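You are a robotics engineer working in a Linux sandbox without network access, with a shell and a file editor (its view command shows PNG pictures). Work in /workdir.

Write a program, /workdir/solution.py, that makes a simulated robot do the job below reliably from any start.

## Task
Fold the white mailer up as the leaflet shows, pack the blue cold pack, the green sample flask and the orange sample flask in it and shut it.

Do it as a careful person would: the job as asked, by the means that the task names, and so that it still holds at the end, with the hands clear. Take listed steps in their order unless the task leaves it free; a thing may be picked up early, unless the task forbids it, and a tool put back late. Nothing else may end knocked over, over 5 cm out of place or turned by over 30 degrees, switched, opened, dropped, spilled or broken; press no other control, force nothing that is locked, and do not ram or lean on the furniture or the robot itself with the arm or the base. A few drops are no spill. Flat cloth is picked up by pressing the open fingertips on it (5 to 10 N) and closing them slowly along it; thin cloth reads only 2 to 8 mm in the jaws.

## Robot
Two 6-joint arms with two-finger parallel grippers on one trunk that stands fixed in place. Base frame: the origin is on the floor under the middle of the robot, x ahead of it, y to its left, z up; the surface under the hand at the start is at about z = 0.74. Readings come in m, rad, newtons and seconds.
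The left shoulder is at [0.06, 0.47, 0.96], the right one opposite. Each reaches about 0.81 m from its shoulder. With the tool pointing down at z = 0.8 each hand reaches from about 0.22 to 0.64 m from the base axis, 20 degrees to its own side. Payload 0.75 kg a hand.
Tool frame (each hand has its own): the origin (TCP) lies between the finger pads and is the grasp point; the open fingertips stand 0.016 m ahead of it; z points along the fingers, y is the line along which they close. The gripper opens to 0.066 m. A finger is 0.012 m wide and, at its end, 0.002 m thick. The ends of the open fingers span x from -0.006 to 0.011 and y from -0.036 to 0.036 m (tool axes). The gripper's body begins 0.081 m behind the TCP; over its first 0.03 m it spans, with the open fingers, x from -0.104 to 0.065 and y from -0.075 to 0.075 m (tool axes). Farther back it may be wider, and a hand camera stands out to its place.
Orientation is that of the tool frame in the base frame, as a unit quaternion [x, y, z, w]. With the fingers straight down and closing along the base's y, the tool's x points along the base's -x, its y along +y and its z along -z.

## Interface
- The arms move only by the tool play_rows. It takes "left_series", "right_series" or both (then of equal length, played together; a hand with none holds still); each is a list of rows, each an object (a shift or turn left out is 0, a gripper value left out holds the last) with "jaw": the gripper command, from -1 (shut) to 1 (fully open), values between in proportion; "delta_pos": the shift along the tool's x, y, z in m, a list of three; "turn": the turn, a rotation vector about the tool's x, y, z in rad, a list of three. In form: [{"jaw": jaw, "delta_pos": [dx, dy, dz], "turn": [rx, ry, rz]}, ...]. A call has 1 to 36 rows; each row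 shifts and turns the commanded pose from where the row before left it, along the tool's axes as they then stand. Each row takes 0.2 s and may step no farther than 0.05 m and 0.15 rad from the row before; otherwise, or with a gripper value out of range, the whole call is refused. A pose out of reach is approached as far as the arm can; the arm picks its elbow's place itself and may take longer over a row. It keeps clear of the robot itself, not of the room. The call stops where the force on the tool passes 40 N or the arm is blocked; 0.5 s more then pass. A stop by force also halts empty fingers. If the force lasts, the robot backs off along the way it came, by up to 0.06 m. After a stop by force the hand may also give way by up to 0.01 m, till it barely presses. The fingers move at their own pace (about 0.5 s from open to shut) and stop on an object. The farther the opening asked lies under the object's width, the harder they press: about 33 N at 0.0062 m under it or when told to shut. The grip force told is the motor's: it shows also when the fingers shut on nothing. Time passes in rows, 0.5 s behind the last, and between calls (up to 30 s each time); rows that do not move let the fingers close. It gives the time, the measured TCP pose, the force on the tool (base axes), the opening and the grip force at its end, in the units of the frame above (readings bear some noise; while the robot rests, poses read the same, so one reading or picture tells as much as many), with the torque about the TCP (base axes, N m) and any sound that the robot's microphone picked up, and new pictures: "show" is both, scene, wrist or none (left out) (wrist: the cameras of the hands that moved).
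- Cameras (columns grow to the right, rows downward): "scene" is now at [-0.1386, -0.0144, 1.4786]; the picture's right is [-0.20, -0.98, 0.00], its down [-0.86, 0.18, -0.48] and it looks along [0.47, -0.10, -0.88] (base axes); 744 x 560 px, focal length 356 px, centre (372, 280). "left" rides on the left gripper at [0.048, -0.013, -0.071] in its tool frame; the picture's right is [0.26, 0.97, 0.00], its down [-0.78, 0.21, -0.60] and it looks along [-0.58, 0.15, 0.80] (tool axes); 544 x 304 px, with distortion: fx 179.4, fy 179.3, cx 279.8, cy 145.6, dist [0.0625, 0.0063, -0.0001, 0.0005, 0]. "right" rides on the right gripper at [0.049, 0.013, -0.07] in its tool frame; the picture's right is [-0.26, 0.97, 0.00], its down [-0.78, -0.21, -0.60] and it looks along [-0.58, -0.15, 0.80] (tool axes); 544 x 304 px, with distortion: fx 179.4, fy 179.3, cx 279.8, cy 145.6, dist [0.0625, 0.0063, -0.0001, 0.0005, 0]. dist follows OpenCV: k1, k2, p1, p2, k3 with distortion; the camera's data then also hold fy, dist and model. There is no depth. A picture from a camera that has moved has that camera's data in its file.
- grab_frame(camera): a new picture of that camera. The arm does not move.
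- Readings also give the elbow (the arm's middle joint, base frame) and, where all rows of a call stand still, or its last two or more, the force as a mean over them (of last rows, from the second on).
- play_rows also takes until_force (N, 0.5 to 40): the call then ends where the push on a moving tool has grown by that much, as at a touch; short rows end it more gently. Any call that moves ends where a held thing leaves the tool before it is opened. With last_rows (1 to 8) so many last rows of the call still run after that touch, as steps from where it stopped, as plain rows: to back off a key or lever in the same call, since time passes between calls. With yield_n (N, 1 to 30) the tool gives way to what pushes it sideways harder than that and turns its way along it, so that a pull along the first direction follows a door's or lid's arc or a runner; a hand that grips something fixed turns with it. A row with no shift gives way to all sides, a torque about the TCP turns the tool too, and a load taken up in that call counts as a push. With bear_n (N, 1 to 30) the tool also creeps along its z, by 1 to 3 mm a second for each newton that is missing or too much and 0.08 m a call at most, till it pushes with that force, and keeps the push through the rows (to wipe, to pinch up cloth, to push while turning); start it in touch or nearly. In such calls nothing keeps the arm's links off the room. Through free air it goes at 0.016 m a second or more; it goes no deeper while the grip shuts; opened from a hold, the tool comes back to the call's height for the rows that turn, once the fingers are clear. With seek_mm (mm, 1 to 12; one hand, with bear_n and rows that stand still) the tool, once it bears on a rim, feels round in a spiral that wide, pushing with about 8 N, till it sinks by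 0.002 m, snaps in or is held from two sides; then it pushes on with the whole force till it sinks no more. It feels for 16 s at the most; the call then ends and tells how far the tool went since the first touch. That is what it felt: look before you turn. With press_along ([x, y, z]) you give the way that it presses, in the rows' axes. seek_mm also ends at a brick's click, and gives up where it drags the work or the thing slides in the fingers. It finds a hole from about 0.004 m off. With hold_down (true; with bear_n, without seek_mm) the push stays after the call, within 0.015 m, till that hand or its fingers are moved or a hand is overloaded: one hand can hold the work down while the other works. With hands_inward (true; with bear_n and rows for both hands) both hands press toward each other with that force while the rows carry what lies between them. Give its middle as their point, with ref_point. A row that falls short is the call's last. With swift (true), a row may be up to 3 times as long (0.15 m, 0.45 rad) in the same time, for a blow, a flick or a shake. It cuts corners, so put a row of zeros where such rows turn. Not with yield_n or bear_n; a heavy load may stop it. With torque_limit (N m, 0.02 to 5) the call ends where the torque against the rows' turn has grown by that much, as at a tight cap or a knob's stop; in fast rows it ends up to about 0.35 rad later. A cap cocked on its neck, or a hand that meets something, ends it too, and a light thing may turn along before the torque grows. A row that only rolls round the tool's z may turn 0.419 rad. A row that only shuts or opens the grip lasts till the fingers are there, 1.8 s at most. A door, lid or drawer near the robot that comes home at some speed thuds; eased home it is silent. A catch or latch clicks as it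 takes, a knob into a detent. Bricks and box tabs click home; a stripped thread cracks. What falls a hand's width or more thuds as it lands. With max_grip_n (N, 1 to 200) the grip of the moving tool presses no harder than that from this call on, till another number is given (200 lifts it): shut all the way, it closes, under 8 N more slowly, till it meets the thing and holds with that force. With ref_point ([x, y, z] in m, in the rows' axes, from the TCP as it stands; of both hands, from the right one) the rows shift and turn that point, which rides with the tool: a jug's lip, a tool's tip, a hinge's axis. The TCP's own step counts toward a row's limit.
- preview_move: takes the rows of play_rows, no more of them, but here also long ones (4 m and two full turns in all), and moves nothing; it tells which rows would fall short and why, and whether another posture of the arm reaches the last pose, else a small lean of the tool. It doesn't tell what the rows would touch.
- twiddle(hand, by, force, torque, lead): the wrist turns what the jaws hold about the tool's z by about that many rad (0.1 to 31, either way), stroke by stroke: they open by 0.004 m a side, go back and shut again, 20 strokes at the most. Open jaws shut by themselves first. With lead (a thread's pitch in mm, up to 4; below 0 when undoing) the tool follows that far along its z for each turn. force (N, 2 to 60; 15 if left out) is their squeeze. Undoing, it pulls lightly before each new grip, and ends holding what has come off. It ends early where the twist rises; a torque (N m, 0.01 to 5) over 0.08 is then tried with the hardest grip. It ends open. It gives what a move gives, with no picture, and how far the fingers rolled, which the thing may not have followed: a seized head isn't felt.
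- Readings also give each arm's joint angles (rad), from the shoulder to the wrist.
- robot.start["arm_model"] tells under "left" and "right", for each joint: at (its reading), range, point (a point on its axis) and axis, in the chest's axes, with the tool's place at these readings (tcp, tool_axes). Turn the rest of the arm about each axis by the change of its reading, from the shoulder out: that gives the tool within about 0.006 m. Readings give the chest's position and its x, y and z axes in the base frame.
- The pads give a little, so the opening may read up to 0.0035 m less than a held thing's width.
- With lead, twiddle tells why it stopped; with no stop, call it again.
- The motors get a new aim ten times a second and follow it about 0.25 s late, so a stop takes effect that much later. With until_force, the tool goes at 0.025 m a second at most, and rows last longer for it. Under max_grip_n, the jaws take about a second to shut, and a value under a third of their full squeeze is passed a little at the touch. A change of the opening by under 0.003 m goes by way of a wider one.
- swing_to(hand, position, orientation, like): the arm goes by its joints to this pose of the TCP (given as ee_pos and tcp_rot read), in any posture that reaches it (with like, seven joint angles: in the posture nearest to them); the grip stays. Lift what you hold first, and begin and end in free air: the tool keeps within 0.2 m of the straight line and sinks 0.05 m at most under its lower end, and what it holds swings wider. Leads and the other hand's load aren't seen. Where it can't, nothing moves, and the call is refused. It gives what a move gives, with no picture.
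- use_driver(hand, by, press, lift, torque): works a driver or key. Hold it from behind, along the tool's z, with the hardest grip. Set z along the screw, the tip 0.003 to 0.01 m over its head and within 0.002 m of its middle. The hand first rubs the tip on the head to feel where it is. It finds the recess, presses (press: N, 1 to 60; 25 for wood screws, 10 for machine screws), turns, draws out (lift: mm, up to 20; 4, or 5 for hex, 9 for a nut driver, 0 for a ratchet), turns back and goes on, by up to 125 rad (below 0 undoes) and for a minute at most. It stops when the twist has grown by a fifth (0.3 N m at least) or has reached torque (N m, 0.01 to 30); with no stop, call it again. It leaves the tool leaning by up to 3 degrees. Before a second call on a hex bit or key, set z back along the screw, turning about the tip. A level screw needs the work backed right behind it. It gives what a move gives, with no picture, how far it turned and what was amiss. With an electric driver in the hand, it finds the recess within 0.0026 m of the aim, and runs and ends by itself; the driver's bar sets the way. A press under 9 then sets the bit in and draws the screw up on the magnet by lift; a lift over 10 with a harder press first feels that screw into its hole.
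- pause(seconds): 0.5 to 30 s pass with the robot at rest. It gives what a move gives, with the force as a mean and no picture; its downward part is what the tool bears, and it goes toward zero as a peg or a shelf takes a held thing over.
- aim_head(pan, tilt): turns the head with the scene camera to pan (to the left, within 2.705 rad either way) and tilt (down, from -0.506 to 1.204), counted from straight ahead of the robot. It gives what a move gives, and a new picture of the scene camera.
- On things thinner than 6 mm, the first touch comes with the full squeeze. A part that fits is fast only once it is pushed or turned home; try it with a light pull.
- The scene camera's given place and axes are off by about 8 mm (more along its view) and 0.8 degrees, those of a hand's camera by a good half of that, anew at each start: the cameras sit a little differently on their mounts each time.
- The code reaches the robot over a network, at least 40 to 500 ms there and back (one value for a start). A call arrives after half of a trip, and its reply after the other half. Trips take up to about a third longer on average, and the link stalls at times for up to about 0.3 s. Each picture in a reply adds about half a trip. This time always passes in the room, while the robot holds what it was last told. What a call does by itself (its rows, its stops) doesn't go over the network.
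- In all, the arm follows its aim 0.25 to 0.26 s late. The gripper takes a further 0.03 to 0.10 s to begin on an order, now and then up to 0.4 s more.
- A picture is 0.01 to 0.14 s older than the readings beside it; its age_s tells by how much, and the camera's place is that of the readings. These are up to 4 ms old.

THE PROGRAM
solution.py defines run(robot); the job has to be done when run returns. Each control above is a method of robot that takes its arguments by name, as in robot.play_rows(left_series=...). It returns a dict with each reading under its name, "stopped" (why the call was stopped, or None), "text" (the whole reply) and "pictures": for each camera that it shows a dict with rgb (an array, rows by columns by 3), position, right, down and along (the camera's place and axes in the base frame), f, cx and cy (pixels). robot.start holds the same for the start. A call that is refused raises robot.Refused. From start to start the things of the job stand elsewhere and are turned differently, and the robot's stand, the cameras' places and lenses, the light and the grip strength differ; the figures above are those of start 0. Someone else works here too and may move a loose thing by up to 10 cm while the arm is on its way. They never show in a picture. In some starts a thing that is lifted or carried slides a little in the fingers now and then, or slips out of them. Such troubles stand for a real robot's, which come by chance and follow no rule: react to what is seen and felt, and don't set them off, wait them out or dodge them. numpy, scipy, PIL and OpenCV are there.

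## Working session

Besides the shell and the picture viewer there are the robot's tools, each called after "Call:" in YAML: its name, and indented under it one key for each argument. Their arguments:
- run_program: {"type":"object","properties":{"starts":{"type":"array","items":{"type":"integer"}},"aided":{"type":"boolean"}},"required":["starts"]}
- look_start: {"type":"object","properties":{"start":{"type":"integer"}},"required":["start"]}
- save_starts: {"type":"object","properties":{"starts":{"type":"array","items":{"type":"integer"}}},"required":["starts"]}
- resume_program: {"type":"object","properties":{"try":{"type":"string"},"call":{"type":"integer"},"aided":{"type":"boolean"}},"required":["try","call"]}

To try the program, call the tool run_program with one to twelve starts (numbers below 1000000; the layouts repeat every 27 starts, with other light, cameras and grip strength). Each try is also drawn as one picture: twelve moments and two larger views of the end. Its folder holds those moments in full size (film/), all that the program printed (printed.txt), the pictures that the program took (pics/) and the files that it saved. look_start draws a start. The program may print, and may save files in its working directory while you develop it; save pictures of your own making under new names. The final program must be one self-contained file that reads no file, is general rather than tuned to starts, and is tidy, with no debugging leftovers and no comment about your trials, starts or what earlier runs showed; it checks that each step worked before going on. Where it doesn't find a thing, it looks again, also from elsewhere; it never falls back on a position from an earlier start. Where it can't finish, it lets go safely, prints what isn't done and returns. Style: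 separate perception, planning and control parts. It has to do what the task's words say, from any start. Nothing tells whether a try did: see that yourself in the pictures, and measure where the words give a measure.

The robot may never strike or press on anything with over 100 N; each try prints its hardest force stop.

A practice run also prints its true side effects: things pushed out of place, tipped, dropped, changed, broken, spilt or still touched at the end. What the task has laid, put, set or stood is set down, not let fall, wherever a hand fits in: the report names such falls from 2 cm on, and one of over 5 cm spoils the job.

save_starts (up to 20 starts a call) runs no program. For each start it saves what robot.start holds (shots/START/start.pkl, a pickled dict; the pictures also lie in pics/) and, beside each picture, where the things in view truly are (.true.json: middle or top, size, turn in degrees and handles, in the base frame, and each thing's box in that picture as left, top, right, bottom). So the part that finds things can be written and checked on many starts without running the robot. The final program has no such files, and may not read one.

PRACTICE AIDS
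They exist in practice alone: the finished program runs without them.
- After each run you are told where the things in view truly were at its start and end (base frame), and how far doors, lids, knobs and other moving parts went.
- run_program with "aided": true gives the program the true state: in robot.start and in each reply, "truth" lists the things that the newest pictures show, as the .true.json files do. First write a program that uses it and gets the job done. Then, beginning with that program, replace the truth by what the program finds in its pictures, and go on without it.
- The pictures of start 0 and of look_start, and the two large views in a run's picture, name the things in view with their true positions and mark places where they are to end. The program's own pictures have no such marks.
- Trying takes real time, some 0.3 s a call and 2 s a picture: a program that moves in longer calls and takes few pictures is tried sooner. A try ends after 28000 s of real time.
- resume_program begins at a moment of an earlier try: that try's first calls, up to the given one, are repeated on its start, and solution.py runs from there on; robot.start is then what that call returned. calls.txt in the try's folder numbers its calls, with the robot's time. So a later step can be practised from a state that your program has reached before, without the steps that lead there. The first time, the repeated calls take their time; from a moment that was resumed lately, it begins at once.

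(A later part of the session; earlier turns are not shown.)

Call:
run_program:
  starts: [62,64,65,67,69,70,72,73,75,76,78,80]
  aided: true

```text
start 62: the program ran to its end; ended at 849 s after 538 calls; force stops 0; side effects: none; picture: runs/116_start62/film.png
truly, at the start (base frame, m): white mailer middle [0.316, -0.193, 0.741], turned -90.0 degrees; blue cold pack middle [0.401, 0.081, 0.748], turned -8.0 degrees; white mailer inside top [0.32, -0.193, 0.743], turned -90.0 degrees; green sample flask middle [0.533, 0.053, 0.749], turned -84.0 degrees; orange sample flask middle [0.6, -0.402, 0.749], turned -77.0 degrees; white mailer left inner wall middle [0.315, 0.019, 0.741], turned to 0.0 degrees (shut 90.0, open 0.0); white mailer left wall top middle [0.315, -0.021, 0.741], turned to 0.0 degrees (shut 90.0, open 0.0); white mailer left outer wall middle [0.316, -0.062, 0.741], turned to -0.0 degrees (shut 90.0, open 0.0); white mailer left back ear middle [0.411, -0.076, 0.741], turned to 0.0 degrees (shut 90.0, open 0.0); white mailer left front ear middle [0.221, -0.077, 0.741], turned to -0.0 degrees (shut 90.0, open 0.0); white mailer right outer wall middle [0.317, -0.324, 0.741], turned to -0.0 degrees (shut 90.0, open 0.0); white mailer right back ear middle [0.412, -0.309, 0.741], turned to 0.0 degrees (shut 90.0, open 0.0); white mailer right wall top middle [0.317, -0.365, 0.741], turned to 0.0 degrees (shut 90.0, open 0.0); white mailer left lid wing middle [0.507, -0.082, 0.741], turned to 0.0 degrees (shut 90.0, open 0.0); white mailer right inner wall middle [0.318, -0.405, 0.741], turned to 0.0 degrees (shut 90.0, open 0.0); white mailer back wall middle [0.413, -0.192, 0.741], turned to -0.0 degrees (shut 90.0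, open 0.0)
truly, at the end (base frame, m): white mailer middle [0.344, -0.062, 0.741], turned -108.0 degrees; blue cold pack middle [0.33, -0.084, 0.751], turned -21.0 degrees; white mailer inside top [0.348, -0.063, 0.743], turned -108.0 degrees; green sample flask middle [0.349, -0.016, 0.752], turned -13.0 degrees; orange sample flask middle [0.334, -0.073, 0.769], turned -23.0 degrees; yellow cream spout middle [0.291, 0.262, 0.76], turned -55.0 degrees; white mailer left lid wing middle [0.408, -0.003, 0.876], turned to 103.6 degrees (shut 90.0, open 0.0); white mailer left wall top middle [0.372, 0.024, 0.817], turned to 88.8 degrees (shut 90.0, open 0.0); white mailer left outer wall middle [0.373, 0.027, 0.779], turned to 89.6 degrees (shut 90.0, open 0.0); white mailer left inner wall middle [0.371, 0.021, 0.78], turned to 90.6 degrees (shut 90.0, open 0.0); white mailer right lid wing middle [0.375, -0.187, 0.873], turned to 4.2 degrees (shut 90.0, open 0.0); milk tank middle [0.515, 0.245, 0.782], turned -90.0 degrees; white mailer tuck flap middle [0.419, -0.086, 0.964], turned to 0.2 degrees (shut 90.0, open 0.0); orange float middle [0.325, 0.415, 0.75], turned -90.0 degrees; white mailer lid middle [0.411, -0.083, 0.874], turned to -1.0 degrees (shut 90.0, open 0.0); white mailer front wall middle [0.284, -0.042, 0.778], turned to 83.9 degrees (shut 90.0, open 0.0)
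truly, parts that move: white mailer left inner wall turns from 90 (shut) to 0 (open) degrees: 0 at the start, 0 to 109.3 on the way, 90.6 at the end; white mailer left wall top turns from 90 (shut) to 0 (open) degrees: 0 at the start, -0.4 to 94.3 on the way, 88.8 at the end; white mailer left outer wall turns from 90 (shut) to 0 (open) degrees: -0 at the start, -1.2 to 90.9 on the way, 89.6 at the end; white mailer left back ear turns from 90 (shut) to 0 (open) degrees: 0 at the start, -69.4 to 139 on the way, 89.5 at the end; white mailer left front ear turns from 90 (shut) to 0 (open) degrees: -0 at the start, -0 to 154.6 on the way, 89.5 at the end; white mailer right outer wall turns from 90 (shut) to 0 (open) degrees: -0 at the start, -0.4 to 90.4 on the way, 89.6 at the end; white mailer right back ear turns from 90 (shut) to 0 (open) degrees: 0 at the start, -69.4 to 154.4 on the way, 89.5 at the end; white mailer right wall top turns from 90 (shut) to 0 (open) degrees: 0 at the start, -0.3 to 94.5 on the way, 84.6 at the end
FAILED fold the lid's wings the right hand has no proper hold of the right wing

start 64: the program ran to its end; ended at 920 s after 583 calls; force stops 1, the hardest at 40 N; side effects: none; picture: runs/116_start64/film.png
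truly, at the start (base frame, m): white mailer middle [0.267, -0.203, 0.741], turned -111.0 degrees; blue cold pack middle [0.404, 0.1, 0.748], turned -4.0 degrees; white mailer inside top [0.271, -0.205, 0.743], turned -111.0 degrees; green sample flask middle [0.524, -0.016, 0.749], turned -99.0 degrees; orange sample flask middle [0.52, -0.485, 0.749], turned -129.0 degrees; white mailer right back ear middle [0.314, -0.346, 0.741], turned to 0.0 degrees (shut 90.0, open 0.0); white mailer right lid wing middle [0.406, -0.375, 0.741], turned to 0.0 degrees (shut 90.0, open 0.0); white mailer back wall middle [0.357, -0.238, 0.741], turned to -0.0 degrees (shut 90.0, open 0.0); white mailer lid middle [0.446, -0.272, 0.741], turned to -0.0 degrees (shut 90.0, open 0.0); white mailer left inner wall middle [0.343, -0.005, 0.741], turned to 0.0 degrees (shut 90.0, open 0.0); white mailer right outer wall middle [0.22, -0.326, 0.741], turned to -0.0 degrees (shut 90.0, open 0.0); white mailer left wall top middle [0.328, -0.043, 0.741], turned to 0.0 degrees (shut 90.0, open 0.0); white mailer right wall top middle [0.205, -0.364, 0.741], turned to 0.0 degrees (shut 90.0, open 0.0); white mailer left outer wall middle [0.314, -0.081, 0.741], turned to -0.0 degrees (shut 90.0, open 0.0); white mailer right inner wall middle [0.191, -0.401, 0.741], turned to 0.0 degrees (shut 90.0, open 0.0); white mailer tuck flap middle [0.531, -0.305, 0.741], turned to -0.0 degrees (shut 90.0, open 0.0)
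truly, at the end (base frame, m): white mailer middle [0.343, -0.063, 0.741], turned -107.0 degrees; blue cold pack middle [0.322, -0.087, 0.751], turned -18.0 degrees; white mailer inside top [0.347, -0.064, 0.743], turned -107.0 degrees; green sample flask middle [0.344, -0.014, 0.752], turned -15.0 degrees; orange sample flask middle [0.331, -0.075, 0.769], turned -18.0 degrees; yellow cream spout middle [0.291, 0.262, 0.76], turned -55.0 degrees; white mailer left lid wing middle [0.406, -0.003, 0.876], turned to 103.5 degrees (shut 90.0, open 0.0); white mailer left wall top middle [0.371, 0.023, 0.816], turned to 91.7 degrees (shut 90.0, open 0.0); white mailer left inner wall middle [0.369, 0.02, 0.779], turned to 87.7 degrees (shut 90.0, open 0.0); white mailer right lid wing middle [0.374, -0.188, 0.873], turned to 3.8 degrees (shut 90.0, open 0.0); milk tank middle [0.515, 0.245, 0.782], turned -90.0 degrees; white mailer tuck flap middle [0.416, -0.086, 0.964], turned to 0.3 degrees (shut 90.0, open 0.0); orange float middle [0.325, 0.415, 0.75], turned -90.0 degrees; white mailer lid middle [0.409, -0.083, 0.874], turned to -1.3 degrees (shut 90.0, open 0.0); white mailer front wall middle [0.284, -0.044, 0.779], turned to 84.4 degrees (shut 90.0, open 0.0); brass bowl nut middle [0.215, 0.4, 0.746], turned 180.0 degrees
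truly, parts that move: white mailer right back ear turns from 90 (shut) to 0 (open) degrees: 0 at the start, -71.2 to 155.8 on the way, 89.5 at the end; white mailer right lid wing turns from 90 (shut) to 0 (open) degrees: 0 at the start, -9.1 to 9.1 on the way, 3.8 at the end; white mailer back wall turns from 90 (shut) to 0 (open) degrees: -0 at the start, -0.6 to 160.8 on the way, 86.3 at the end; white mailer lid turns from 90 (shut) to 0 (open) degrees: -0 at the start, -24.9 to 11.3 on the way, -1.3 at the end; white mailer left inner wall turns from 90 (shut) to 0 (open) degrees: 0 at the start, -0.4 to 110.1 on the way, 87.7 at the end; white mailer right outer wall turns from 90 (shut) to 0 (open) degrees: -0 at the start, -1.1 to 90.3 on the way, 89.6 at the end; white mailer left wall top turns from 90 (shut) to 0 (open) degrees: 0 at the start, -0.4 to 97.7 on the way, 91.7 at the end; white mailer right wall top turns from 90 (shut) to 0 (open) degrees: 0 at the start, -0.3 to 95.9 on the way, 87 at the end
FAILED fold the lid's wings the right hand has no proper hold of the right wing

start 65: the program ran to its end; ended at 892 s after 555 calls; force stops 0; side effects: none; picture: runs/116_start65/film.png
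truly, at the start (base frame, m): white mailer middle [0.284, -0.203, 0.741], turned -80.0 degrees; blue cold pack middle [0.348, 0.092, 0.748], turned -22.0 degrees; white mailer inside top [0.288, -0.203, 0.743], turned -80.0 degrees; green sample flask middle [0.458, 0.056, 0.749], turned -54.0 degrees; orange sample flask middle [0.501, -0.424, 0.749], turned -112.0 degrees; white mailer left wall top middle [0.255, -0.034, 0.741], turned to 0.0 degrees (shut 90.0, open 0.0); white mailer left inner wall middle [0.248, 0.006, 0.741], turned to 0.0 degrees (shut 90.0, open 0.0); white mailer left outer wall middle [0.262, -0.074, 0.741], turned to -0.0 degrees (shut 90.0, open 0.0); white mailer left back ear middle [0.358, -0.073, 0.741], turned to 0.0 degrees (shut 90.0, open 0.0); white mailer right back ear middle [0.397, -0.302, 0.741], turned to 0.0 degrees (shut 90.0, open 0.0); white mailer left lid wing middle [0.454, -0.063, 0.741], turned to 0.0 degrees (shut 90.0, open 0.0); white mailer right wall top middle [0.313, -0.373, 0.741], turned to 0.0 degrees (shut 90.0, open 0.0); white mailer right inner wall middle [0.32, -0.412, 0.741], turned to 0.0 degrees (shut 90.0, open 0.0); white mailer right lid wing middle [0.491, -0.28, 0.741], turned to 0.0 degrees (shut 90.0, open 0.0); white mailer right outer wall middle [0.306, -0.332, 0.741], turned to -0.0 degrees (shut 90.0, open 0.0); white mailer back wall middle [0.379, -0.187, 0.741], turned to -0.0 degrees (shut 90.0, open 0.0)
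truly, at the end (base frame, m): white mailer middle [0.347, -0.06, 0.741], turned -110.0 degrees; blue cold pack middle [0.327, -0.083, 0.751], turned -23.0 degrees; white mailer inside top [0.35, -0.062, 0.743], turned -110.0 degrees; green sample flask middle [0.348, -0.018, 0.752], turned -15.0 degrees; orange sample flask middle [0.331, -0.075, 0.769], turned -21.0 degrees; yellow cream spout middle [0.291, 0.262, 0.76], turned -55.0 degrees; white mailer left wall top middle [0.377, 0.025, 0.816], turned to 90.8 degrees (shut 90.0, open 0.0); white mailer left lid wing middle [0.42, -0.007, 0.878], turned to 103.6 degrees (shut 90.0, open 0.0); white mailer left outer wall middle [0.378, 0.028, 0.779], turned to 89.6 degrees (shut 90.0, open 0.0); white mailer left inner wall middle [0.376, 0.021, 0.779], turned to 88.7 degrees (shut 90.0, open 0.0); white mailer right lid wing middle [0.382, -0.19, 0.872], turned to 1.4 degrees (shut 90.0, open 0.0); milk tank middle [0.515, 0.245, 0.782], turned -90.0 degrees; white mailer front wall middle [0.287, -0.039, 0.779], turned to 84.2 degrees (shut 90.0, open 0.0); white mailer tuck flap middle [0.438, -0.093, 0.962], turned to 0.3 degrees (shut 90.0, open 0.0); orange float middle [0.325, 0.415, 0.75], turned -90.0 degrees; white mailer lid middle [0.42, -0.087, 0.872], turned to -7.0 degrees (shut 90.0, open 0.0)
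truly, parts that move: white mailer left wall top turns from 90 (shut) to 0 (open) degrees: 0 at the start, -0.7 to 93.3 on the way, 90.8 at the end; white mailer left inner wall turns from 90 (shut) to 0 (open) degrees: 0 at the start, 0 to 106.1 on the way, 88.7 at the end; white mailer left outer wall turns from 90 (shut) to 0 (open) degrees: -0 at the start, -0.4 to 90.4 on the way, 89.6 at the end; white mailer left back ear turns from 90 (shut) to 0 (open) degrees: 0 at the start, -66.8 to 135 on the way, 89.5 at the end; white mailer right back ear turns from 90 (shut) to 0 (open) degrees: 0 at the start, -66.8 to 153.7 on the way, 89.5 at the end; white mailer left lid wing turns from 90 (shut) to 0 (open) degrees: 0 at the start, -5.2 to 172 on the way, 103.6 at the end; white mailer right wall top turns from 90 (shut) to 0 (open) degrees: 0 at the start, -0.2 to 93.7 on the way, 85.4 at the end; white mailer right inner wall turns from 90 (shut) to 0 (open) degrees: 0 at the start, -0.2 to 110.6 on the way, 94 at the end
FAILED fold the lid's wings the right hand has no proper hold of the right wing

start 67: the program ran to its end; ended at 846 s after 555 calls; force stops 0; side effects: none; picture: runs/116_start67/film.png
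truly, at the start (base frame, m): white mailer middle [0.295, -0.243, 0.741], turned -92.0 degrees; blue cold pack middle [0.355, 0.093, 0.748], turned 11.0 degrees; white mailer inside top [0.299, -0.243, 0.743], turned -92.0 degrees; green sample flask middle [0.508, -0.024, 0.749], turned -65.0 degrees; orange sample flask middle [0.545, -0.453, 0.749], turned -124.0 degrees; white mailer left inner wall middle [0.303, -0.031, 0.741], turned to 0.0 degrees (shut 90.0, open 0.0); white mailer left wall top middle [0.301, -0.071, 0.741], turned to 0.0 degrees (shut 90.0, open 0.0); white mailer left outer wall middle [0.3, -0.112, 0.741], turned to -0.0 degrees (shut 90.0, open 0.0); white mailer left front ear middle [0.204, -0.123, 0.741], turned to -0.0 degrees (shut 90.0, open 0.0); white mailer left back ear middle [0.394, -0.13, 0.741], turned to 0.0 degrees (shut 90.0, open 0.0); white mailer right back ear middle [0.386, -0.362, 0.741], turned to 0.0 degrees (shut 90.0, open 0.0); white mailer right outer wall middle [0.291, -0.374, 0.741], turned to -0.0 degrees (shut 90.0, open 0.0); white mailer back wall middle [0.392, -0.246, 0.741], turned to -0.0 degrees (shut 90.0, open 0.0); white mailer right wall top middle [0.289, -0.415, 0.741], turned to 0.0 degrees (shut 90.0, open 0.0); white mailer right inner wall middle [0.288, -0.455, 0.741], turned to 0.0 degrees (shut 90.0, open 0.0); white mailer right front ear middle [0.196, -0.356, 0.741], turned to -0.0 degrees (shut 90.0, open 0.0)
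truly, at the end (base frame, m): white mailer middle [0.34, -0.063, 0.741], turned -108.0 degrees; blue cold pack middle [0.32, -0.09, 0.751], turned -19.0 degrees; white mailer inside top [0.344, -0.065, 0.743], turned -108.0 degrees; green sample flask middle [0.336, -0.021, 0.752], turned -18.0 degrees; orange sample flask middle [0.324, -0.076, 0.769], turned -16.0 degrees; yellow cream spout middle [0.291, 0.262, 0.76], turned -55.0 degrees; white mailer left lid wing middle [0.403, -0.005, 0.876], turned to 103.5 degrees (shut 90.0, open 0.0); white mailer left wall top middle [0.368, 0.022, 0.816], turned to 92.4 degrees (shut 90.0, open 0.0); white mailer left outer wall middle [0.369, 0.026, 0.779], turned to 89.6 degrees (shut 90.0, open 0.0); white mailer left inner wall middle [0.367, 0.019, 0.779], turned to 87.1 degrees (shut 90.0, open 0.0); white mailer right lid wing middle [0.37, -0.189, 0.873], turned to 5.1 degrees (shut 90.0, open 0.0); milk tank middle [0.515, 0.245, 0.782], turned -90.0 degrees; white mailer tuck flap middle [0.413, -0.087, 0.964], turned to 0.3 degrees (shut 90.0, open 0.0); white mailer lid middle [0.406, -0.085, 0.874], turned to -0.9 degrees (shut 90.0, open 0.0); orange float middle [0.325, 0.415, 0.75], turned -90.0 degrees; white mailer front wall middle [0.28, -0.044, 0.779], turned to 84.5 degrees (shut 90.0, open 0.0)
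truly, parts that move: white mailer left inner wall turns from 90 (shut) to 0 (open) degrees: 0 at the start, 0 to 109.5 on the way, 87.1 at the end; white mailer left wall top turns from 90 (shut) to 0 (open) degrees: 0 at the start, -0.7 to 92.8 on the way, 92.4 at the end; white mailer left outer wall turns from 90 (shut) to 0 (open) degrees: -0 at the start, -1.1 to 90.4 on the way, 89.6 at the end; white mailer left front ear turns from 90 (shut) to 0 (open) degrees: -0 at the start, -0 to 160 on the way, 89.5 at the end; white mailer left back ear turns from 90 (shut) to 0 (open) degrees: 0 at the start, -70.8 to 140.7 on the way, 89.5 at the end; white mailer right back ear turns from 90 (shut) to 0 (open) degrees: 0 at the start, -70.8 to 154.3 on the way, 89.5 at the end; white mailer right outer wall turns from 90 (shut) to 0 (open) degrees: -0 at the start, -0.1 to 90.3 on the way, 89.6 at the end; white mailer back wall turns from 90 (shut) to 0 (open) degrees: -0 at the start, -0.8 to 160.8 on the way, 85.8 at the end
FAILED fold the lid's wings the right hand has no proper hold of the right wing

start 69: the program ran to its end; ended at 1062 s after 570 calls; force stops 0; side effects: none; picture: runs/116_start69/film.png
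truly, at the start (base frame, m): white mailer middle [0.259, -0.212, 0.741], turned -75.0 degrees; blue cold pack middle [0.411, 0.067, 0.748], turned -23.0 degrees; white mailer inside top [0.263, -0.211, 0.743], turned -75.0 degrees; green sample flask middle [0.589, 0.0, 0.749], turned -82.0 degrees; orange sample flask middle [0.558, -0.398, 0.749], turned -108.0 degrees; white mailer right back ear middle [0.38, -0.301, 0.741], turned to 0.0 degrees (shut 90.0, open 0.0); white mailer right wall top middle [0.302, -0.379, 0.741], turned to 0.0 degrees (shut 90.0, open 0.0); white mailer right outer wall middle [0.292, -0.339, 0.741], turned to -0.0 degrees (shut 90.0, open 0.0); white mailer right inner wall middle [0.312, -0.417, 0.741], turned to 0.0 degrees (shut 90.0, open 0.0); white mailer right lid wing middle [0.472, -0.271, 0.741], turned to 0.0 degrees (shut 90.0, open 0.0); white mailer back wall middle [0.353, -0.188, 0.741], turned to -0.0 degrees (shut 90.0, open 0.0); white mailer lid middle [0.444, -0.164, 0.741], turned to -0.0 degrees (shut 90.0, open 0.0); white mailer right front ear middle [0.196, -0.349, 0.741], turned to -0.0 degrees (shut 90.0, open 0.0); white mailer left inner wall middle [0.206, -0.007, 0.741], turned to 0.0 degrees (shut 90.0, open 0.0); white mailer left wall top middle [0.216, -0.046, 0.741], turned to 0.0 degrees (shut 90.0, open 0.0); white mailer left back ear middle [0.322, -0.076, 0.741], turned to 0.0 degrees (shut 90.0, open 0.0)
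truly, at the end (base frame, m): white mailer middle [0.347, -0.06, 0.741], turned -109.0 degrees; blue cold pack middle [0.325, -0.086, 0.751], turned -19.0 degrees; white mailer inside top [0.351, -0.061, 0.743], turned -109.0 degrees; green sample flask middle [0.345, -0.018, 0.752], turned -17.0 degrees; orange sample flask middle [0.333, -0.076, 0.769], turned -19.0 degrees; yellow cream spout middle [0.291, 0.262, 0.76], turned -55.0 degrees; white mailer left wall top middle [0.376, 0.025, 0.817], turned to 90.2 degrees (shut 90.0, open 0.0); white mailer left lid wing middle [0.418, -0.005, 0.878], turned to 103.6 degrees (shut 90.0, open 0.0); white mailer left outer wall middle [0.378, 0.028, 0.779], turned to 89.6 degrees (shut 90.0, open 0.0); white mailer left inner wall middle [0.375, 0.022, 0.78], turned to 89.3 degrees (shut 90.0, open 0.0); white mailer right lid wing middle [0.382, -0.189, 0.872], turned to 1.4 degrees (shut 90.0, open 0.0); milk tank middle [0.515, 0.245, 0.782], turned -90.0 degrees; white mailer tuck flap middle [0.436, -0.091, 0.962], turned to 0.3 degrees (shut 90.0, open 0.0); orange float middle [0.325, 0.415, 0.75], turned -90.0 degrees; white mailer front wall middle [0.288, -0.04, 0.779], turned to 84.1 degrees (shut 90.0, open 0.0); white mailer lid middle [0.419, -0.085, 0.873], turned to -7.4 degrees (shut 90.0, open 0.0)
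truly, parts that move: white mailer right back ear turns from 90 (shut) to 0 (open) degrees: 0 at the start, -73.6 to 151.4 on the way, 89.5 at the end; white mailer right wall top turns from 90 (shut) to 0 (open) degrees: 0 at the start, -0.2 to 96 on the way, 86.3 at the end; white mailer right outer wall turns from 90 (shut) to 0 (open) degrees: -0 at the start, -0.6 to 90.3 on the way, 89.6 at the end; white mailer right inner wall turns from 90 (shut) to 0 (open) degrees: 0 at the start, -0.2 to 109.8 on the way, 93.2 at the end; white mailer right lid wing turns from 90 (shut) to 0 (open) degrees: 0 at the start, -2.2 to 7.1 on the way, 1.4 at the end; white mailer back wall turns from 90 (shut) to 0 (open) degrees: -0 at the start, -1 to 161.5 on the way, 85.9 at the end; white mailer lid turns from 90 (shut) to 0 (open) degrees: -0 at the start, -22.3 to 13.3 on the way, -7.4 at the end; white mailer right front ear turns from 90 (shut) to 0 (open) degrees: -0 at the start, -0 to 150.4 on the way, 89.5 at the end
FAILED fold the lid's wings the right hand has no proper hold of the right wing

start 70: the program ran to its end; ended at 937 s after 559 calls; force stops 0; side effects: none; picture: runs/116_start70/film.png
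truly, at the start (base frame, m): white mailer middle [0.282, -0.19, 0.741], turned -74.0 degrees; blue cold pack middle [0.41, 0.106, 0.748], turned -11.0 degrees; white mailer inside top [0.286, -0.189, 0.743], turned -74.0 degrees; green sample flask middle [0.511, 0.045, 0.749], turned -74.0 degrees; orange sample flask middle [0.501, -0.394, 0.749], turned -79.0 degrees; white mailer left wall top middle [0.234, -0.025, 0.741], turned to 0.0 degrees (shut 90.0, open 0.0); white mailer left outer wall middle [0.245, -0.064, 0.741], turned to -0.0 degrees (shut 90.0, open 0.0); white mailer left inner wall middle [0.222, 0.014, 0.741], turned to 0.0 degrees (shut 90.0, open 0.0); white mailer left back ear middle [0.341, -0.051, 0.741], turned to 0.0 degrees (shut 90.0, open 0.0); white mailer left lid wing middle [0.434, -0.03, 0.741], turned to 0.0 degrees (shut 90.0, open 0.0); white mailer back wall middle [0.375, -0.162, 0.741], turned to -0.0 degrees (shut 90.0, open 0.0); white mailer right wall top middle [0.331, -0.355, 0.741], turned to 0.0 degrees (shut 90.0, open 0.0); white mailer right outer wall middle [0.319, -0.315, 0.741], turned to -0.0 degrees (shut 90.0, open 0.0); white mailer right inner wall middle [0.342, -0.393, 0.741], turned to 0.0 degrees (shut 90.0, open 0.0); white mailer lid middle [0.466, -0.136, 0.741], turned to -0.0 degrees (shut 90.0, open 0.0); white mailer front wall middle [0.19, -0.217, 0.741], turned to -0.0 degrees (shut 90.0, open 0.0)
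truly, at the end (base frame, m): white mailer middle [0.339, -0.06, 0.741], turned -110.0 degrees; blue cold pack middle [0.318, -0.088, 0.751], turned -25.0 degrees; white mailer inside top [0.343, -0.061, 0.743], turned -110.0 degrees; green sample flask middle [0.339, -0.018, 0.752], turned -14.0 degrees; orange sample flask middle [0.326, -0.076, 0.769], turned -23.0 degrees; yellow cream spout middle [0.291, 0.262, 0.76], turned -55.0 degrees; white mailer left wall top middle [0.37, 0.025, 0.816], turned to 92.5 degrees (shut 90.0, open 0.0); white mailer left lid wing middle [0.412, -0.006, 0.878], turned to 103.6 degrees (shut 90.0, open 0.0); white mailer left outer wall middle [0.371, 0.028, 0.779], turned to 89.6 degrees (shut 90.0, open 0.0); white mailer left inner wall middle [0.369, 0.022, 0.779], turned to 86.9 degrees (shut 90.0, open 0.0); white mailer right lid wing middle [0.374, -0.189, 0.872], turned to 1.4 degrees (shut 90.0, open 0.0); milk tank middle [0.515, 0.245, 0.782], turned -90.0 degrees; orange float middle [0.325, 0.415, 0.75], turned -90.0 degrees; white mailer front wall middle [0.28, -0.039, 0.779], turned to 84.5 degrees (shut 90.0, open 0.0); white mailer tuck flap middle [0.43, -0.092, 0.961], turned to 0.3 degrees (shut 90.0, open 0.0); white mailer lid middle [0.412, -0.086, 0.872], turned to -8.2 degrees (shut 90.0, open 0.0)
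truly, parts that move: white mailer left wall top turns from 90 (shut) to 0 (open) degrees: 0 at the start, -0.4 to 97.5 on the way, 92.5 at the end; white mailer left outer wall turns from 90 (shut) to 0 (open) degrees: -0 at the start, -0.6 to 90.4 on the way, 89.6 at the end; white mailer left inner wall turns from 90 (shut) to 0 (open) degrees: 0 at the start, 0 to 109.6 on the way, 86.9 at the end; white mailer left back ear turns from 90 (shut) to 0 (open) degrees: 0 at the start, -72.5 to 136.6 on the way, 89.5 at the end; white mailer left lid wing turns from 90 (shut) to 0 (open) degrees: 0 at the start, -9.4 to 172 on the way, 103.6 at the end; white mailer back wall turns from 90 (shut) to 0 (open) degrees: -0 at the start, -0.7 to 161.2 on the way, 85.7 at the end; white mailer right wall top turns from 90 (shut) to 0 (open) degrees: 0 at the start, -0.2 to 96.7 on the way, 88.5 at the end; white mailer right outer wall turns from 90 (shut) to 0 (open) degrees: -0 at the start, -0.1 to 90.3 on the way, 89.6 at the end
FAILED fold the lid's wings the right hand has no proper hold of the right wing

start 72: the program ran to its end; ended at 1119 s after 576 calls; force stops 1, the hardest at 40 N; side effects: none; picture: runs/116_start72/film.png
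truly, at the start (base frame, m): white mailer middle [0.295, -0.201, 0.741], turned -80.0 degrees; blue cold pack middle [0.383, 0.081, 0.748], turned -4.0 degrees; white mailer inside top [0.299, -0.2, 0.743], turned -80.0 degrees; green sample flask middle [0.537, 0.043, 0.749], turned -108.0 degrees; orange sample flask middle [0.467, -0.375, 0.749], turned -78.0 degrees; white mailer left inner wall middle [0.257, 0.008, 0.741], turned to 0.0 degrees (shut 90.0, open 0.0); white mailer left wall top middle [0.265, -0.032, 0.741], turned to 0.0 degrees (shut 90.0, open 0.0); white mailer left back ear middle [0.368, -0.069, 0.741], turned to 0.0 degrees (shut 90.0, open 0.0); white mailer left outer wall middle [0.272, -0.072, 0.741], turned to -0.0 degrees (shut 90.0, open 0.0); white mailer left lid wing middle [0.464, -0.059, 0.741], turned to 0.0 degrees (shut 90.0, open 0.0); white mailer right outer wall middle [0.319, -0.33, 0.741], turned to -0.0 degrees (shut 90.0, open 0.0); white mailer right wall top middle [0.326, -0.37, 0.741], turned to 0.0 degrees (shut 90.0, open 0.0); white mailer right inner wall middle [0.333, -0.41, 0.741], turned to 0.0 degrees (shut 90.0, open 0.0); white mailer right back ear middle [0.41, -0.298, 0.741], turned to 0.0 degrees (shut 90.0, open 0.0); white mailer right front ear middle [0.222, -0.332, 0.741], turned to -0.0 degrees (shut 90.0, open 0.0); yellow cream spout middle [0.291, 0.262, 0.76], turned -55.0 degrees
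truly, at the end (base frame, m): white mailer middle [0.333, -0.068, 0.741], turned -112.0 degrees; blue cold pack middle [0.316, -0.082, 0.751], turned -21.0 degrees; white mailer inside top [0.337, -0.069, 0.743], turned -112.0 degrees; green sample flask middle [0.342, -0.017, 0.752], turned -22.0 degrees; orange sample flask middle [0.326, -0.069, 0.769], turned -22.0 degrees; yellow cream spout middle [0.291, 0.262, 0.76], turned -55.0 degrees; white mailer left lid wing middle [0.396, -0.012, 0.874], turned to 103.5 degrees (shut 90.0, open 0.0); white mailer left wall top middle [0.367, 0.016, 0.816], turned to 91.8 degrees (shut 90.0, open 0.0); white mailer right lid wing middle [0.351, -0.194, 0.873], turned to 1.5 degrees (shut 90.0, open 0.0); white mailer left inner wall middle [0.366, 0.012, 0.779], turned to 87.7 degrees (shut 90.0, open 0.0); milk tank middle [0.515, 0.245, 0.782], turned -90.0 degrees; white mailer tuck flap middle [0.395, -0.093, 0.965], turned to 0.2 degrees (shut 90.0, open 0.0); orange float middle [0.325, 0.415, 0.75], turned -90.0 degrees; white mailer lid middle [0.393, -0.092, 0.874], turned to 1.5 degrees (shut 90.0, open 0.0); white mailer front wall middle [0.275, -0.044, 0.779], turned to 84.4 degrees (shut 90.0, open 0.0); brass bowl nut middle [0.215, 0.4, 0.746], turned 180.0 degrees
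truly, parts that move: white mailer left inner wall turns from 90 (shut) to 0 (open) degrees: 0 at the start, -1 to 110.5 on the way, 87.7 at the end; white mailer left wall top turns from 90 (shut) to 0 (open) degrees: 0 at the start, -0.8 to 97.9 on the way, 91.8 at the end; white mailer left back ear turns from 90 (shut) to 0 (open) degrees: 0 at the start, -65.6 to 140 on the way, 89.5 at the end; white mailer left outer wall turns from 90 (shut) to 0 (open) degrees: -0 at the start, -1.2 to 90.4 on the way, 89.6 at the end; white mailer left lid wing turns from 90 (shut) to 0 (open) degrees: 0 at the start, -9.1 to 172 on the way, 103.5 at the end; white mailer right outer wall turns from 90 (shut) to 0 (open) degrees: -0 at the start, -0 to 90.3 on the way, 89.6 at the end; white mailer right wall top turns from 90 (shut) to 0 (open) degrees: 0 at the start, -0.3 to 95.9 on the way, 86 at the end; white mailer right inner wall turns from 90 (shut) to 0 (open) degrees: 0 at the start, -0.2 to 109.9 on the way, 93.5 at the end
FAILED fold the lid's wings the right hand has no proper hold of the right wing

start 73: the program ran to its end; ended at 989 s after 557 calls; force stops 0; side effects: none; picture: runs/116_start73/film.png
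truly, at the start (base frame, m): white mailer middle [0.258, -0.173, 0.741], turned -79.0 degrees; blue cold pack middle [0.354, 0.088, 0.748], turned -25.0 degrees; white mailer inside top [0.262, -0.172, 0.743], turned -79.0 degrees; green sample flask middle [0.567, 0.027, 0.749], turned -102.0 degrees; orange sample flask middle [0.47, -0.415, 0.749], turned -99.0 degrees; white mailer left back ear middle [0.329, -0.04, 0.741], turned to 0.0 degrees (shut 90.0, open 0.0); white mailer left lid wing middle [0.424, -0.028, 0.741], turned to 0.0 degrees (shut 90.0, open 0.0); white mailer right inner wall middle [0.299, -0.381, 0.741], turned to 0.0 degrees (shut 90.0, open 0.0); white mailer left wall top middle [0.224, -0.004, 0.741], turned to 0.0 degrees (shut 90.0, open 0.0); white mailer left outer wall middle [0.232, -0.044, 0.741], turned to -0.0 degrees (shut 90.0, open 0.0); white mailer right wall top middle [0.291, -0.342, 0.741], turned to 0.0 degrees (shut 90.0, open 0.0); white mailer left inner wall middle [0.217, 0.035, 0.741], turned to 0.0 degrees (shut 90.0, open 0.0); white mailer back wall middle [0.353, -0.154, 0.741], turned to -0.0 degrees (shut 90.0, open 0.0); white mailer right back ear middle [0.374, -0.269, 0.741], turned to 0.0 degrees (shut 90.0, open 0.0); white mailer right outer wall middle [0.283, -0.301, 0.741], turned to -0.0 degrees (shut 90.0, open 0.0); white mailer lid middle [0.446, -0.136, 0.741], turned to -0.0 degrees (shut 90.0, open 0.0)
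truly, at the end (base frame, m): white mailer middle [0.344, -0.062, 0.741], turned -109.0 degrees; blue cold pack middle [0.324, -0.088, 0.751], turned -24.0 degrees; white mailer inside top [0.347, -0.063, 0.743], turned -109.0 degrees; green sample flask middle [0.34, -0.022, 0.752], turned -19.0 degrees; orange sample flask middle [0.326, -0.076, 0.769], turned -22.0 degrees; yellow cream spout middle [0.291, 0.262, 0.76], turned -55.0 degrees; white mailer left wall top middle [0.373, 0.024, 0.816], turned to 91.5 degrees (shut 90.0, open 0.0); white mailer left lid wing middle [0.413, -0.006, 0.877], turned to 103.6 degrees (shut 90.0, open 0.0); white mailer left inner wall middle [0.372, 0.02, 0.779], turned to 87.9 degrees (shut 90.0, open 0.0); white mailer right lid wing middle [0.377, -0.19, 0.873], turned to 1.4 degrees (shut 90.0, open 0.0); milk tank middle [0.515, 0.245, 0.782], turned -90.0 degrees; white mailer tuck flap middle [0.428, -0.091, 0.963], turned to 0.3 degrees (shut 90.0, open 0.0); white mailer front wall middle [0.284, -0.041, 0.779], turned to 84.3 degrees (shut 90.0, open 0.0); white mailer lid middle [0.414, -0.086, 0.873], turned to -5.4 degrees (shut 90.0, open 0.0); orange float middle [0.325, 0.415, 0.75], turned -90.0 degrees; brass bowl nut middle [0.215, 0.4, 0.746], turned -180.0 degrees
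truly, parts that move: white mailer left back ear turns from 90 (shut) to 0 (open) degrees: 0 at the start, -70.4 to 139.5 on the way, 89.5 at the end; white mailer left lid wing turns from 90 (shut) to 0 (open) degrees: 0 at the start, -10.9 to 172 on the way, 103.6 at the end; white mailer right inner wall turns from 90 (shut) to 0 (open) degrees: 0 at the start, -0.2 to 110 on the way, 92.3 at the end; white mailer left wall top turns from 90 (shut) to 0 (open) degrees: 0 at the start, -1 to 94.9 on the way, 91.5 at the end; white mailer left outer wall turns from 90 (shut) to 0 (open) degrees: -0 at the start, -0.5 to 90.3 on the way, 89.6 at the end; white mailer right wall top turns from 90 (shut) to 0 (open) degrees: 0 at the start, -0.2 to 95.9 on the way, 87.2 at the end; white mailer left inner wall turns from 90 (shut) to 0 (open) degrees: 0 at the start, 0 to 109.8 on the way, 87.9 at the end; white mailer back wall turns from 90 (shut) to 0 (open) degrees: -0 at the start, -1 to 160.6 on the way, 85.7 at the end
FAILED fold the lid's wings the right hand has no proper hold of the right wing

start 75: the program ran to its end; ended at 840 s after 538 calls; force stops 0; side effects: none; picture: runs/116_start75/film.png
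truly, at the start (base frame, m): white mailer middle [0.274, -0.229, 0.741], turned -94.0 degrees; blue cold pack middle [0.361, 0.088, 0.748], turned -22.0 degrees; white mailer inside top [0.278, -0.229, 0.743], turned -94.0 degrees; green sample flask middle [0.532, 0.008, 0.749], turned -87.0 degrees; orange sample flask middle [0.411, -0.445, 0.749], turned -103.0 degrees; white mailer left inner wall middle [0.289, -0.017, 0.741], turned to 0.0 degrees (shut 90.0, open 0.0); white mailer left wall top middle [0.286, -0.057, 0.741], turned to 0.0 degrees (shut 90.0, open 0.0); white mailer left outer wall middle [0.283, -0.098, 0.741], turned to -0.0 degrees (shut 90.0, open 0.0); white mailer left back ear middle [0.377, -0.119, 0.741], turned to 0.0 degrees (shut 90.0, open 0.0); white mailer right back ear middle [0.36, -0.352, 0.741], turned to 0.0 degrees (shut 90.0, open 0.0); white mailer right wall top middle [0.261, -0.4, 0.741], turned to 0.0 degrees (shut 90.0, open 0.0); white mailer right inner wall middle [0.258, -0.44, 0.741], turned to 0.0 degrees (shut 90.0, open 0.0); white mailer right outer wall middle [0.264, -0.359, 0.741], turned to -0.0 degrees (shut 90.0, open 0.0); white mailer right lid wing middle [0.456, -0.352, 0.741], turned to 0.0 degrees (shut 90.0, open 0.0); white mailer left lid wing middle [0.472, -0.133, 0.741], turned to 0.0 degrees (shut 90.0, open 0.0); white mailer back wall middle [0.37, -0.236, 0.741], turned to -0.0 degrees (shut 90.0, open 0.0)
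truly, at the end (base frame, m): white mailer middle [0.347, -0.065, 0.741], turned -111.0 degrees; blue cold pack middle [0.332, -0.091, 0.751], turned -26.0 degrees; white mailer inside top [0.351, -0.067, 0.743], turned -111.0 degrees; green sample flask middle [0.35, -0.02, 0.752], turned -17.0 degrees; orange sample flask middle [0.348, -0.084, 0.769], turned -24.0 degrees; yellow cream spout middle [0.291, 0.262, 0.76], turned -55.0 degrees; white mailer left wall top middle [0.379, 0.019, 0.817], turned to 89.4 degrees (shut 90.0, open 0.0); white mailer left lid wing middle [0.415, -0.01, 0.876], turned to 103.6 degrees (shut 90.0, open 0.0); white mailer left outer wall middle [0.38, 0.022, 0.779], turned to 89.6 degrees (shut 90.0, open 0.0); white mailer left inner wall middle [0.377, 0.015, 0.78], turned to 90.1 degrees (shut 90.0, open 0.0); white mailer right lid wing middle [0.374, -0.193, 0.873], turned to 1.4 degrees (shut 90.0, open 0.0); milk tank middle [0.515, 0.245, 0.782], turned -90.0 degrees; white mailer left back ear middle [0.412, 0.006, 0.78], turned to 89.5 degrees (shut 90.0, open 0.0); white mailer tuck flap middle [0.422, -0.094, 0.964], turned to 0.3 degrees (shut 90.0, open 0.0); orange float middle [0.325, 0.415, 0.75], turned -90.0 degrees; white mailer front wall middle [0.288, -0.043, 0.778], turned to 84.0 degrees (shut 90.0, open 0.0)
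truly, parts that move: white mailer left inner wall turns from 90 (shut) to 0 (open) degrees: 0 at the start, 0 to 110.1 on the way, 90.1 at the end; white mailer left wall top turns from 90 (shut) to 0 (open) degrees: 0 at the start, -0.9 to 91.8 on the way, 89.4 at the end; white mailer left outer wall turns from 90 (shut) to 0 (open) degrees: -0 at the start, -0.4 to 90.4 on the way, 89.6 at the end; white mailer left back ear turns from 90 (shut) to 0 (open) degrees: 0 at the start, -60.6 to 136.5 on the way, 89.5 at the end; white mailer right back ear turns from 90 (shut) to 0 (open) degrees: 0 at the start, -60.6 to 150.8 on the way, 89.5 at the end; white mailer right wall top turns from 90 (shut) to 0 (open) degrees: 0 at the start, -0.4 to 92.3 on the way, 85.8 at the end; white mailer right inner wall turns from 90 (shut) to 0 (open) degrees: 0 at the start, -0.3 to 109.2 on the way, 93.7 at the end; white mailer right outer wall turns from 90 (shut) to 0 (open) degrees: -0 at the start, -0.1 to 90.4 on the way, 89.6 at the end
FAILED fold the lid's wings the right hand has no proper hold of the right wing

start 76: the program ran to its end; ended at 892 s after 577 calls; force stops 0; side effects: none; picture: runs/116_start76/film.png
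truly, at the start (base frame, m): white mailer middle [0.264, -0.199, 0.741], turned -101.0 degrees; blue cold pack middle [0.396, 0.098, 0.748], turned -4.0 degrees; white mailer inside top [0.268, -0.2, 0.743], turned -101.0 degrees; green sample flask middle [0.589, -0.066, 0.749], turned -67.0 degrees; orange sample flask middle [0.576, -0.459, 0.749], turned -131.0 degrees; white mailer right back ear middle [0.335, -0.331, 0.741], turned to 0.0 degrees (shut 90.0, open 0.0); white mailer right lid wing middle [0.431, -0.343, 0.741], turned to 0.0 degrees (shut 90.0, open 0.0); white mailer right wall top middle [0.231, -0.368, 0.741], turned to 0.0 degrees (shut 90.0, open 0.0); white mailer right outer wall middle [0.239, -0.328, 0.741], turned to -0.0 degrees (shut 90.0, open 0.0); white mailer right inner wall middle [0.224, -0.407, 0.741], turned to 0.0 degrees (shut 90.0, open 0.0); white mailer back wall middle [0.359, -0.217, 0.741], turned to -0.0 degrees (shut 90.0, open 0.0); white mailer left inner wall middle [0.304, 0.009, 0.741], turned to 0.0 degrees (shut 90.0, open 0.0); white mailer lid middle [0.452, -0.235, 0.741], turned to -0.0 degrees (shut 90.0, open 0.0); white mailer left wall top middle [0.296, -0.03, 0.741], turned to 0.0 degrees (shut 90.0, open 0.0); white mailer left outer wall middle [0.289, -0.07, 0.741], turned to -0.0 degrees (shut 90.0, open 0.0); white mailer left back ear middle [0.379, -0.103, 0.741], turned to 0.0 degrees (shut 90.0, open 0.0)
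truly, at the end (base frame, m): white mailer middle [0.349, -0.062, 0.741], turned -109.0 degrees; blue cold pack middle [0.328, -0.086, 0.751], turned -19.0 degrees; white mailer inside top [0.352, -0.063, 0.743], turned -109.0 degrees; green sample flask middle [0.345, -0.022, 0.752], turned -19.0 degrees; orange sample flask middle [0.335, -0.079, 0.769], turned -19.0 degrees; yellow cream spout middle [0.291, 0.262, 0.76], turned -55.0 degrees; white mailer left wall top middle [0.377, 0.023, 0.816], turned to 92.4 degrees (shut 90.0, open 0.0); white mailer left lid wing middle [0.42, -0.007, 0.878], turned to 103.6 degrees (shut 90.0, open 0.0); white mailer left outer wall middle [0.378, 0.027, 0.779], turned to 89.6 degrees (shut 90.0, open 0.0); white mailer left inner wall middle [0.376, 0.02, 0.779], turned to 87.1 degrees (shut 90.0, open 0.0); white mailer right lid wing middle [0.386, -0.191, 0.872], turned to 1.4 degrees (shut 90.0, open 0.0); milk tank middle [0.515, 0.245, 0.782], turned -90.0 degrees; orange float middle [0.325, 0.415, 0.75], turned -90.0 degrees; white mailer tuck flap middle [0.44, -0.093, 0.962], turned to 0.3 degrees (shut 90.0, open 0.0); white mailer front wall middle [0.289, -0.042, 0.779], turned to 84.5 degrees (shut 90.0, open 0.0); white mailer lid middle [0.421, -0.087, 0.872], turned to -8.0 degrees (shut 90.0, open 0.0)
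truly, parts that move: white mailer right back ear turns from 90 (shut) to 0 (open) degrees: 0 at the start, -72.6 to 153.5 on the way, 89.5 at the end; white mailer right lid wing turns from 90 (shut) to 0 (open) degrees: 0 at the start, -8.2 to 7 on the way, 1.4 at the end; white mailer right wall top turns from 90 (shut) to 0 (open) degrees: 0 at the start, -0.2 to 95.6 on the way, 88.6 at the end; white mailer right outer wall turns from 90 (shut) to 0 (open) degrees: -0 at the start, -0.2 to 90.3 on the way, 89.6 at the end; white mailer right inner wall turns from 90 (shut) to 0 (open) degrees: 0 at the start, -0.2 to 109.3 on the way, 90.9 at the end; white mailer back wall turns from 90 (shut) to 0 (open) degrees: -0 at the start, -0.8 to 161.2 on the way, 85.7 at the end; white mailer left inner wall turns from 90 (shut) to 0 (open) degrees: 0 at the start, 0 to 110.1 on the way, 87.1 at the end; white mailer lid turns from 90 (shut) to 0 (open) degrees: -0 at the start, -24.2 to 12.5 on the way, -8 at the end
FAILED fold the lid's wings the right hand has no proper hold of the right wing

start 78: the program ran to its end; ended at 931 s after 547 calls; force stops 0; side effects: none; picture: runs/116_start78/film.png
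truly, at the start (base frame, m): white mailer middle [0.263, -0.211, 0.741], turned -85.0 degrees; blue cold pack middle [0.421, 0.094, 0.748], turned 29.0 degrees; white mailer inside top [0.267, -0.211, 0.743], turned -85.0 degrees; green sample flask middle [0.611, -0.045, 0.749], turned -76.0 degrees; orange sample flask middle [0.421, -0.44, 0.749], turned -63.0 degrees; white mailer right back ear middle [0.367, -0.32, 0.741], turned to 0.0 degrees (shut 90.0, open 0.0); white mailer right wall top middle [0.277, -0.383, 0.741], turned to 0.0 degrees (shut 90.0, open 0.0); white mailer right lid wing middle [0.462, -0.305, 0.741], turned to 0.0 degrees (shut 90.0, open 0.0); white mailer right inner wall middle [0.281, -0.423, 0.741], turned to 0.0 degrees (shut 90.0, open 0.0); white mailer right outer wall middle [0.274, -0.342, 0.741], turned to -0.0 degrees (shut 90.0, open 0.0); white mailer left inner wall middle [0.245, 0.0, 0.741], turned to 0.0 degrees (shut 90.0, open 0.0); white mailer left wall top middle [0.248, -0.04, 0.741], turned to 0.0 degrees (shut 90.0, open 0.0); white mailer left outer wall middle [0.252, -0.081, 0.741], turned to -0.0 degrees (shut 90.0, open 0.0); white mailer left back ear middle [0.348, -0.087, 0.741], turned to 0.0 degrees (shut 90.0, open 0.0); white mailer back wall middle [0.359, -0.203, 0.741], turned to -0.0 degrees (shut 90.0, open 0.0); white mailer lid middle [0.454, -0.195, 0.741], turned to -0.0 degrees (shut 90.0, open 0.0)
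truly, at the end (base frame, m): white mailer middle [0.343, -0.065, 0.741], turned -109.0 degrees; blue cold pack middle [0.322, -0.089, 0.751], turned -20.0 degrees; white mailer inside top [0.346, -0.066, 0.743], turned -109.0 degrees; green sample flask middle [0.34, -0.021, 0.752], turned -18.0 degrees; orange sample flask middle [0.327, -0.078, 0.769], turned -20.0 degrees; yellow cream spout middle [0.291, 0.262, 0.76], turned -55.0 degrees; white mailer left wall top middle [0.371, 0.021, 0.816], turned to 92.6 degrees (shut 90.0, open 0.0); white mailer left lid wing middle [0.41, -0.008, 0.877], turned to 103.6 degrees (shut 90.0, open 0.0); white mailer left outer wall middle [0.373, 0.024, 0.779], turned to 89.6 degrees (shut 90.0, open 0.0); white mailer left inner wall middle [0.37, 0.017, 0.779], turned to 86.9 degrees (shut 90.0, open 0.0); white mailer right lid wing middle [0.375, -0.192, 0.873], turned to 1.4 degrees (shut 90.0, open 0.0); milk tank middle [0.515, 0.245, 0.782], turned -90.0 degrees; white mailer tuck flap middle [0.425, -0.092, 0.963], turned to -0.0 degrees (shut 90.0, open 0.0); orange float middle [0.325, 0.415, 0.75], turned -90.0 degrees; white mailer front wall middle [0.283, -0.045, 0.779], turned to 84.5 degrees (shut 90.0, open 0.0); white mailer lid middle [0.411, -0.088, 0.873], turned to -6.2 degrees (shut 90.0, open 0.0)
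truly, parts that move: white mailer right back ear turns from 90 (shut) to 0 (open) degrees: 0 at the start, -72.9 to 153.5 on the way, 89.5 at the end; white mailer right wall top turns from 90 (shut) to 0 (open) degrees: 0 at the start, -0.2 to 96.5 on the way, 87.5 at the end; white mailer right lid wing turns from 90 (shut) to 0 (open) degrees: 0 at the start, 0 to 7.1 on the way, 1.4 at the end; white mailer right inner wall turns from 90 (shut) to 0 (open) degrees: 0 at the start, -0.2 to 110.5 on the way, 91.9 at the end; white mailer right outer wall turns from 90 (shut) to 0 (open) degrees: -0 at the start, -0.6 to 90.3 on the way, 89.6 at the end; white mailer left inner wall turns from 90 (shut) to 0 (open) degrees: 0 at the start, 0 to 110 on the way, 86.9 at the end; white mailer left wall top turns from 90 (shut) to 0 (open) degrees: 0 at the start, -0.5 to 97.8 on the way, 92.6 at the end; white mailer left outer wall turns from 90 (shut) to 0 (open) degrees: -0 at the start, -0.5 to 90.3 on the way, 89.6 at the end
FAILED fold the lid's wings the right hand has no proper hold of the right wing

start 80: the program ran to its end; ended at 886 s after 555 calls; force stops 0; side effects: none; picture: runs/116_start80/film.png
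truly, at the start (base frame, m): white mailer middle [0.32, -0.253, 0.741], turned -88.0 degrees; blue cold pack middle [0.36, 0.106, 0.748], turned 8.0 degrees; white mailer inside top [0.324, -0.253, 0.743], turned -88.0 degrees; green sample flask middle [0.436, -0.045, 0.749], turned -82.0 degrees; orange sample flask middle [0.555, -0.474, 0.749], turned -74.0 degrees; white mailer left inner wall middle [0.313, -0.041, 0.741], turned to 0.0 degrees (shut 90.0, open 0.0); white mailer left wall top middle [0.314, -0.081, 0.741], turned to 0.0 degrees (shut 90.0, open 0.0); white mailer left outer wall middle [0.316, -0.122, 0.741], turned to -0.0 degrees (shut 90.0, open 0.0); white mailer left front ear middle [0.221, -0.139, 0.741], turned to -0.0 degrees (shut 90.0, open 0.0); white mailer left back ear middle [0.411, -0.133, 0.741], turned to 0.0 degrees (shut 90.0, open 0.0); white mailer right outer wall middle [0.324, -0.384, 0.741], turned to -0.0 degrees (shut 90.0, open 0.0); white mailer right wall top middle [0.326, -0.424, 0.741], turned to 0.0 degrees (shut 90.0, open 0.0); white mailer right back ear middle [0.419, -0.366, 0.741], turned to 0.0 degrees (shut 90.0, open 0.0); white mailer right front ear middle [0.229, -0.372, 0.741], turned to -0.0 degrees (shut 90.0, open 0.0); white mailer back wall middle [0.417, -0.25, 0.741], turned to -0.0 degrees (shut 90.0, open 0.0); white mailer right inner wall middle [0.327, -0.465, 0.741], turned to 0.0 degrees (shut 90.0, open 0.0)
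truly, at the end (base frame, m): white mailer middle [0.34, -0.06, 0.741], turned -108.0 degrees; blue cold pack middle [0.318, -0.084, 0.751], turned -18.0 degrees; white mailer inside top [0.344, -0.061, 0.743], turned -108.0 degrees; green sample flask middle [0.337, -0.017, 0.752], turned -18.0 degrees; orange sample flask middle [0.324, -0.074, 0.769], turned -17.0 degrees; yellow cream spout middle [0.291, 0.262, 0.76], turned -55.0 degrees; white mailer left wall top middle [0.369, 0.026, 0.817], turned to 87.1 degrees (shut 90.0, open 0.0); white mailer left lid wing middle [0.407, -0.002, 0.877], turned to 103.5 degrees (shut 90.0, open 0.0); white mailer left outer wall middle [0.37, 0.029, 0.779], turned to 89.6 degrees (shut 90.0, open 0.0); white mailer left inner wall middle [0.367, 0.022, 0.78], turned to 92.4 degrees (shut 90.0, open 0.0); white mailer right lid wing middle [0.373, -0.187, 0.873], turned to 1.4 degrees (shut 90.0, open 0.0); milk tank middle [0.515, 0.245, 0.782], turned -90.0 degrees; white mailer tuck flap middle [0.421, -0.087, 0.963], turned to 0.3 degrees (shut 90.0, open 0.0); white mailer lid middle [0.409, -0.083, 0.873], turned to -4.2 degrees (shut 90.0, open 0.0); white mailer front wall middle [0.28, -0.04, 0.778], turned to 83.7 degrees (shut 90.0, open 0.0); orange float middle [0.325, 0.415, 0.75], turned -90.0 degrees
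truly, parts that move: white mailer left inner wall turns from 90 (shut) to 0 (open) degrees: 0 at the start, 0 to 110.1 on the way, 92.4 at the end; white mailer left wall top turns from 90 (shut) to 0 (open) degrees: 0 at the start, -0.8 to 92.8 on the way, 87.1 at the end; white mailer left outer wall turns from 90 (shut) to 0 (open) degrees: -0 at the start, -0.5 to 90.3 on the way, 89.6 at the end; white mailer left front ear turns from 90 (shut) to 0 (open) degrees: -0 at the start, -0 to 156 on the way, 89.5 at the end; white mailer left back ear turns from 90 (shut) to 0 (open) degrees: 0 at the start, -71.5 to 135.5 on the way, 89.5 at the end; white mailer right outer wall turns from 90 (shut) to 0 (open) degrees: -0 at the start, -1.1 to 90.3 on the way, 89.6 at the end; white mailer right wall top turns from 90 (shut) to 0 (open) degrees: 0 at the start, -0.2 to 93.6 on the way, 83.3 at the end; white mailer right back ear turns from 90 (shut) to 0 (open) degrees: 0 at the start, -71.5 to 152.8 on the way, 89.5 at the end
FAILED fold the lid's wings the right hand has no proper hold of the right wing
```

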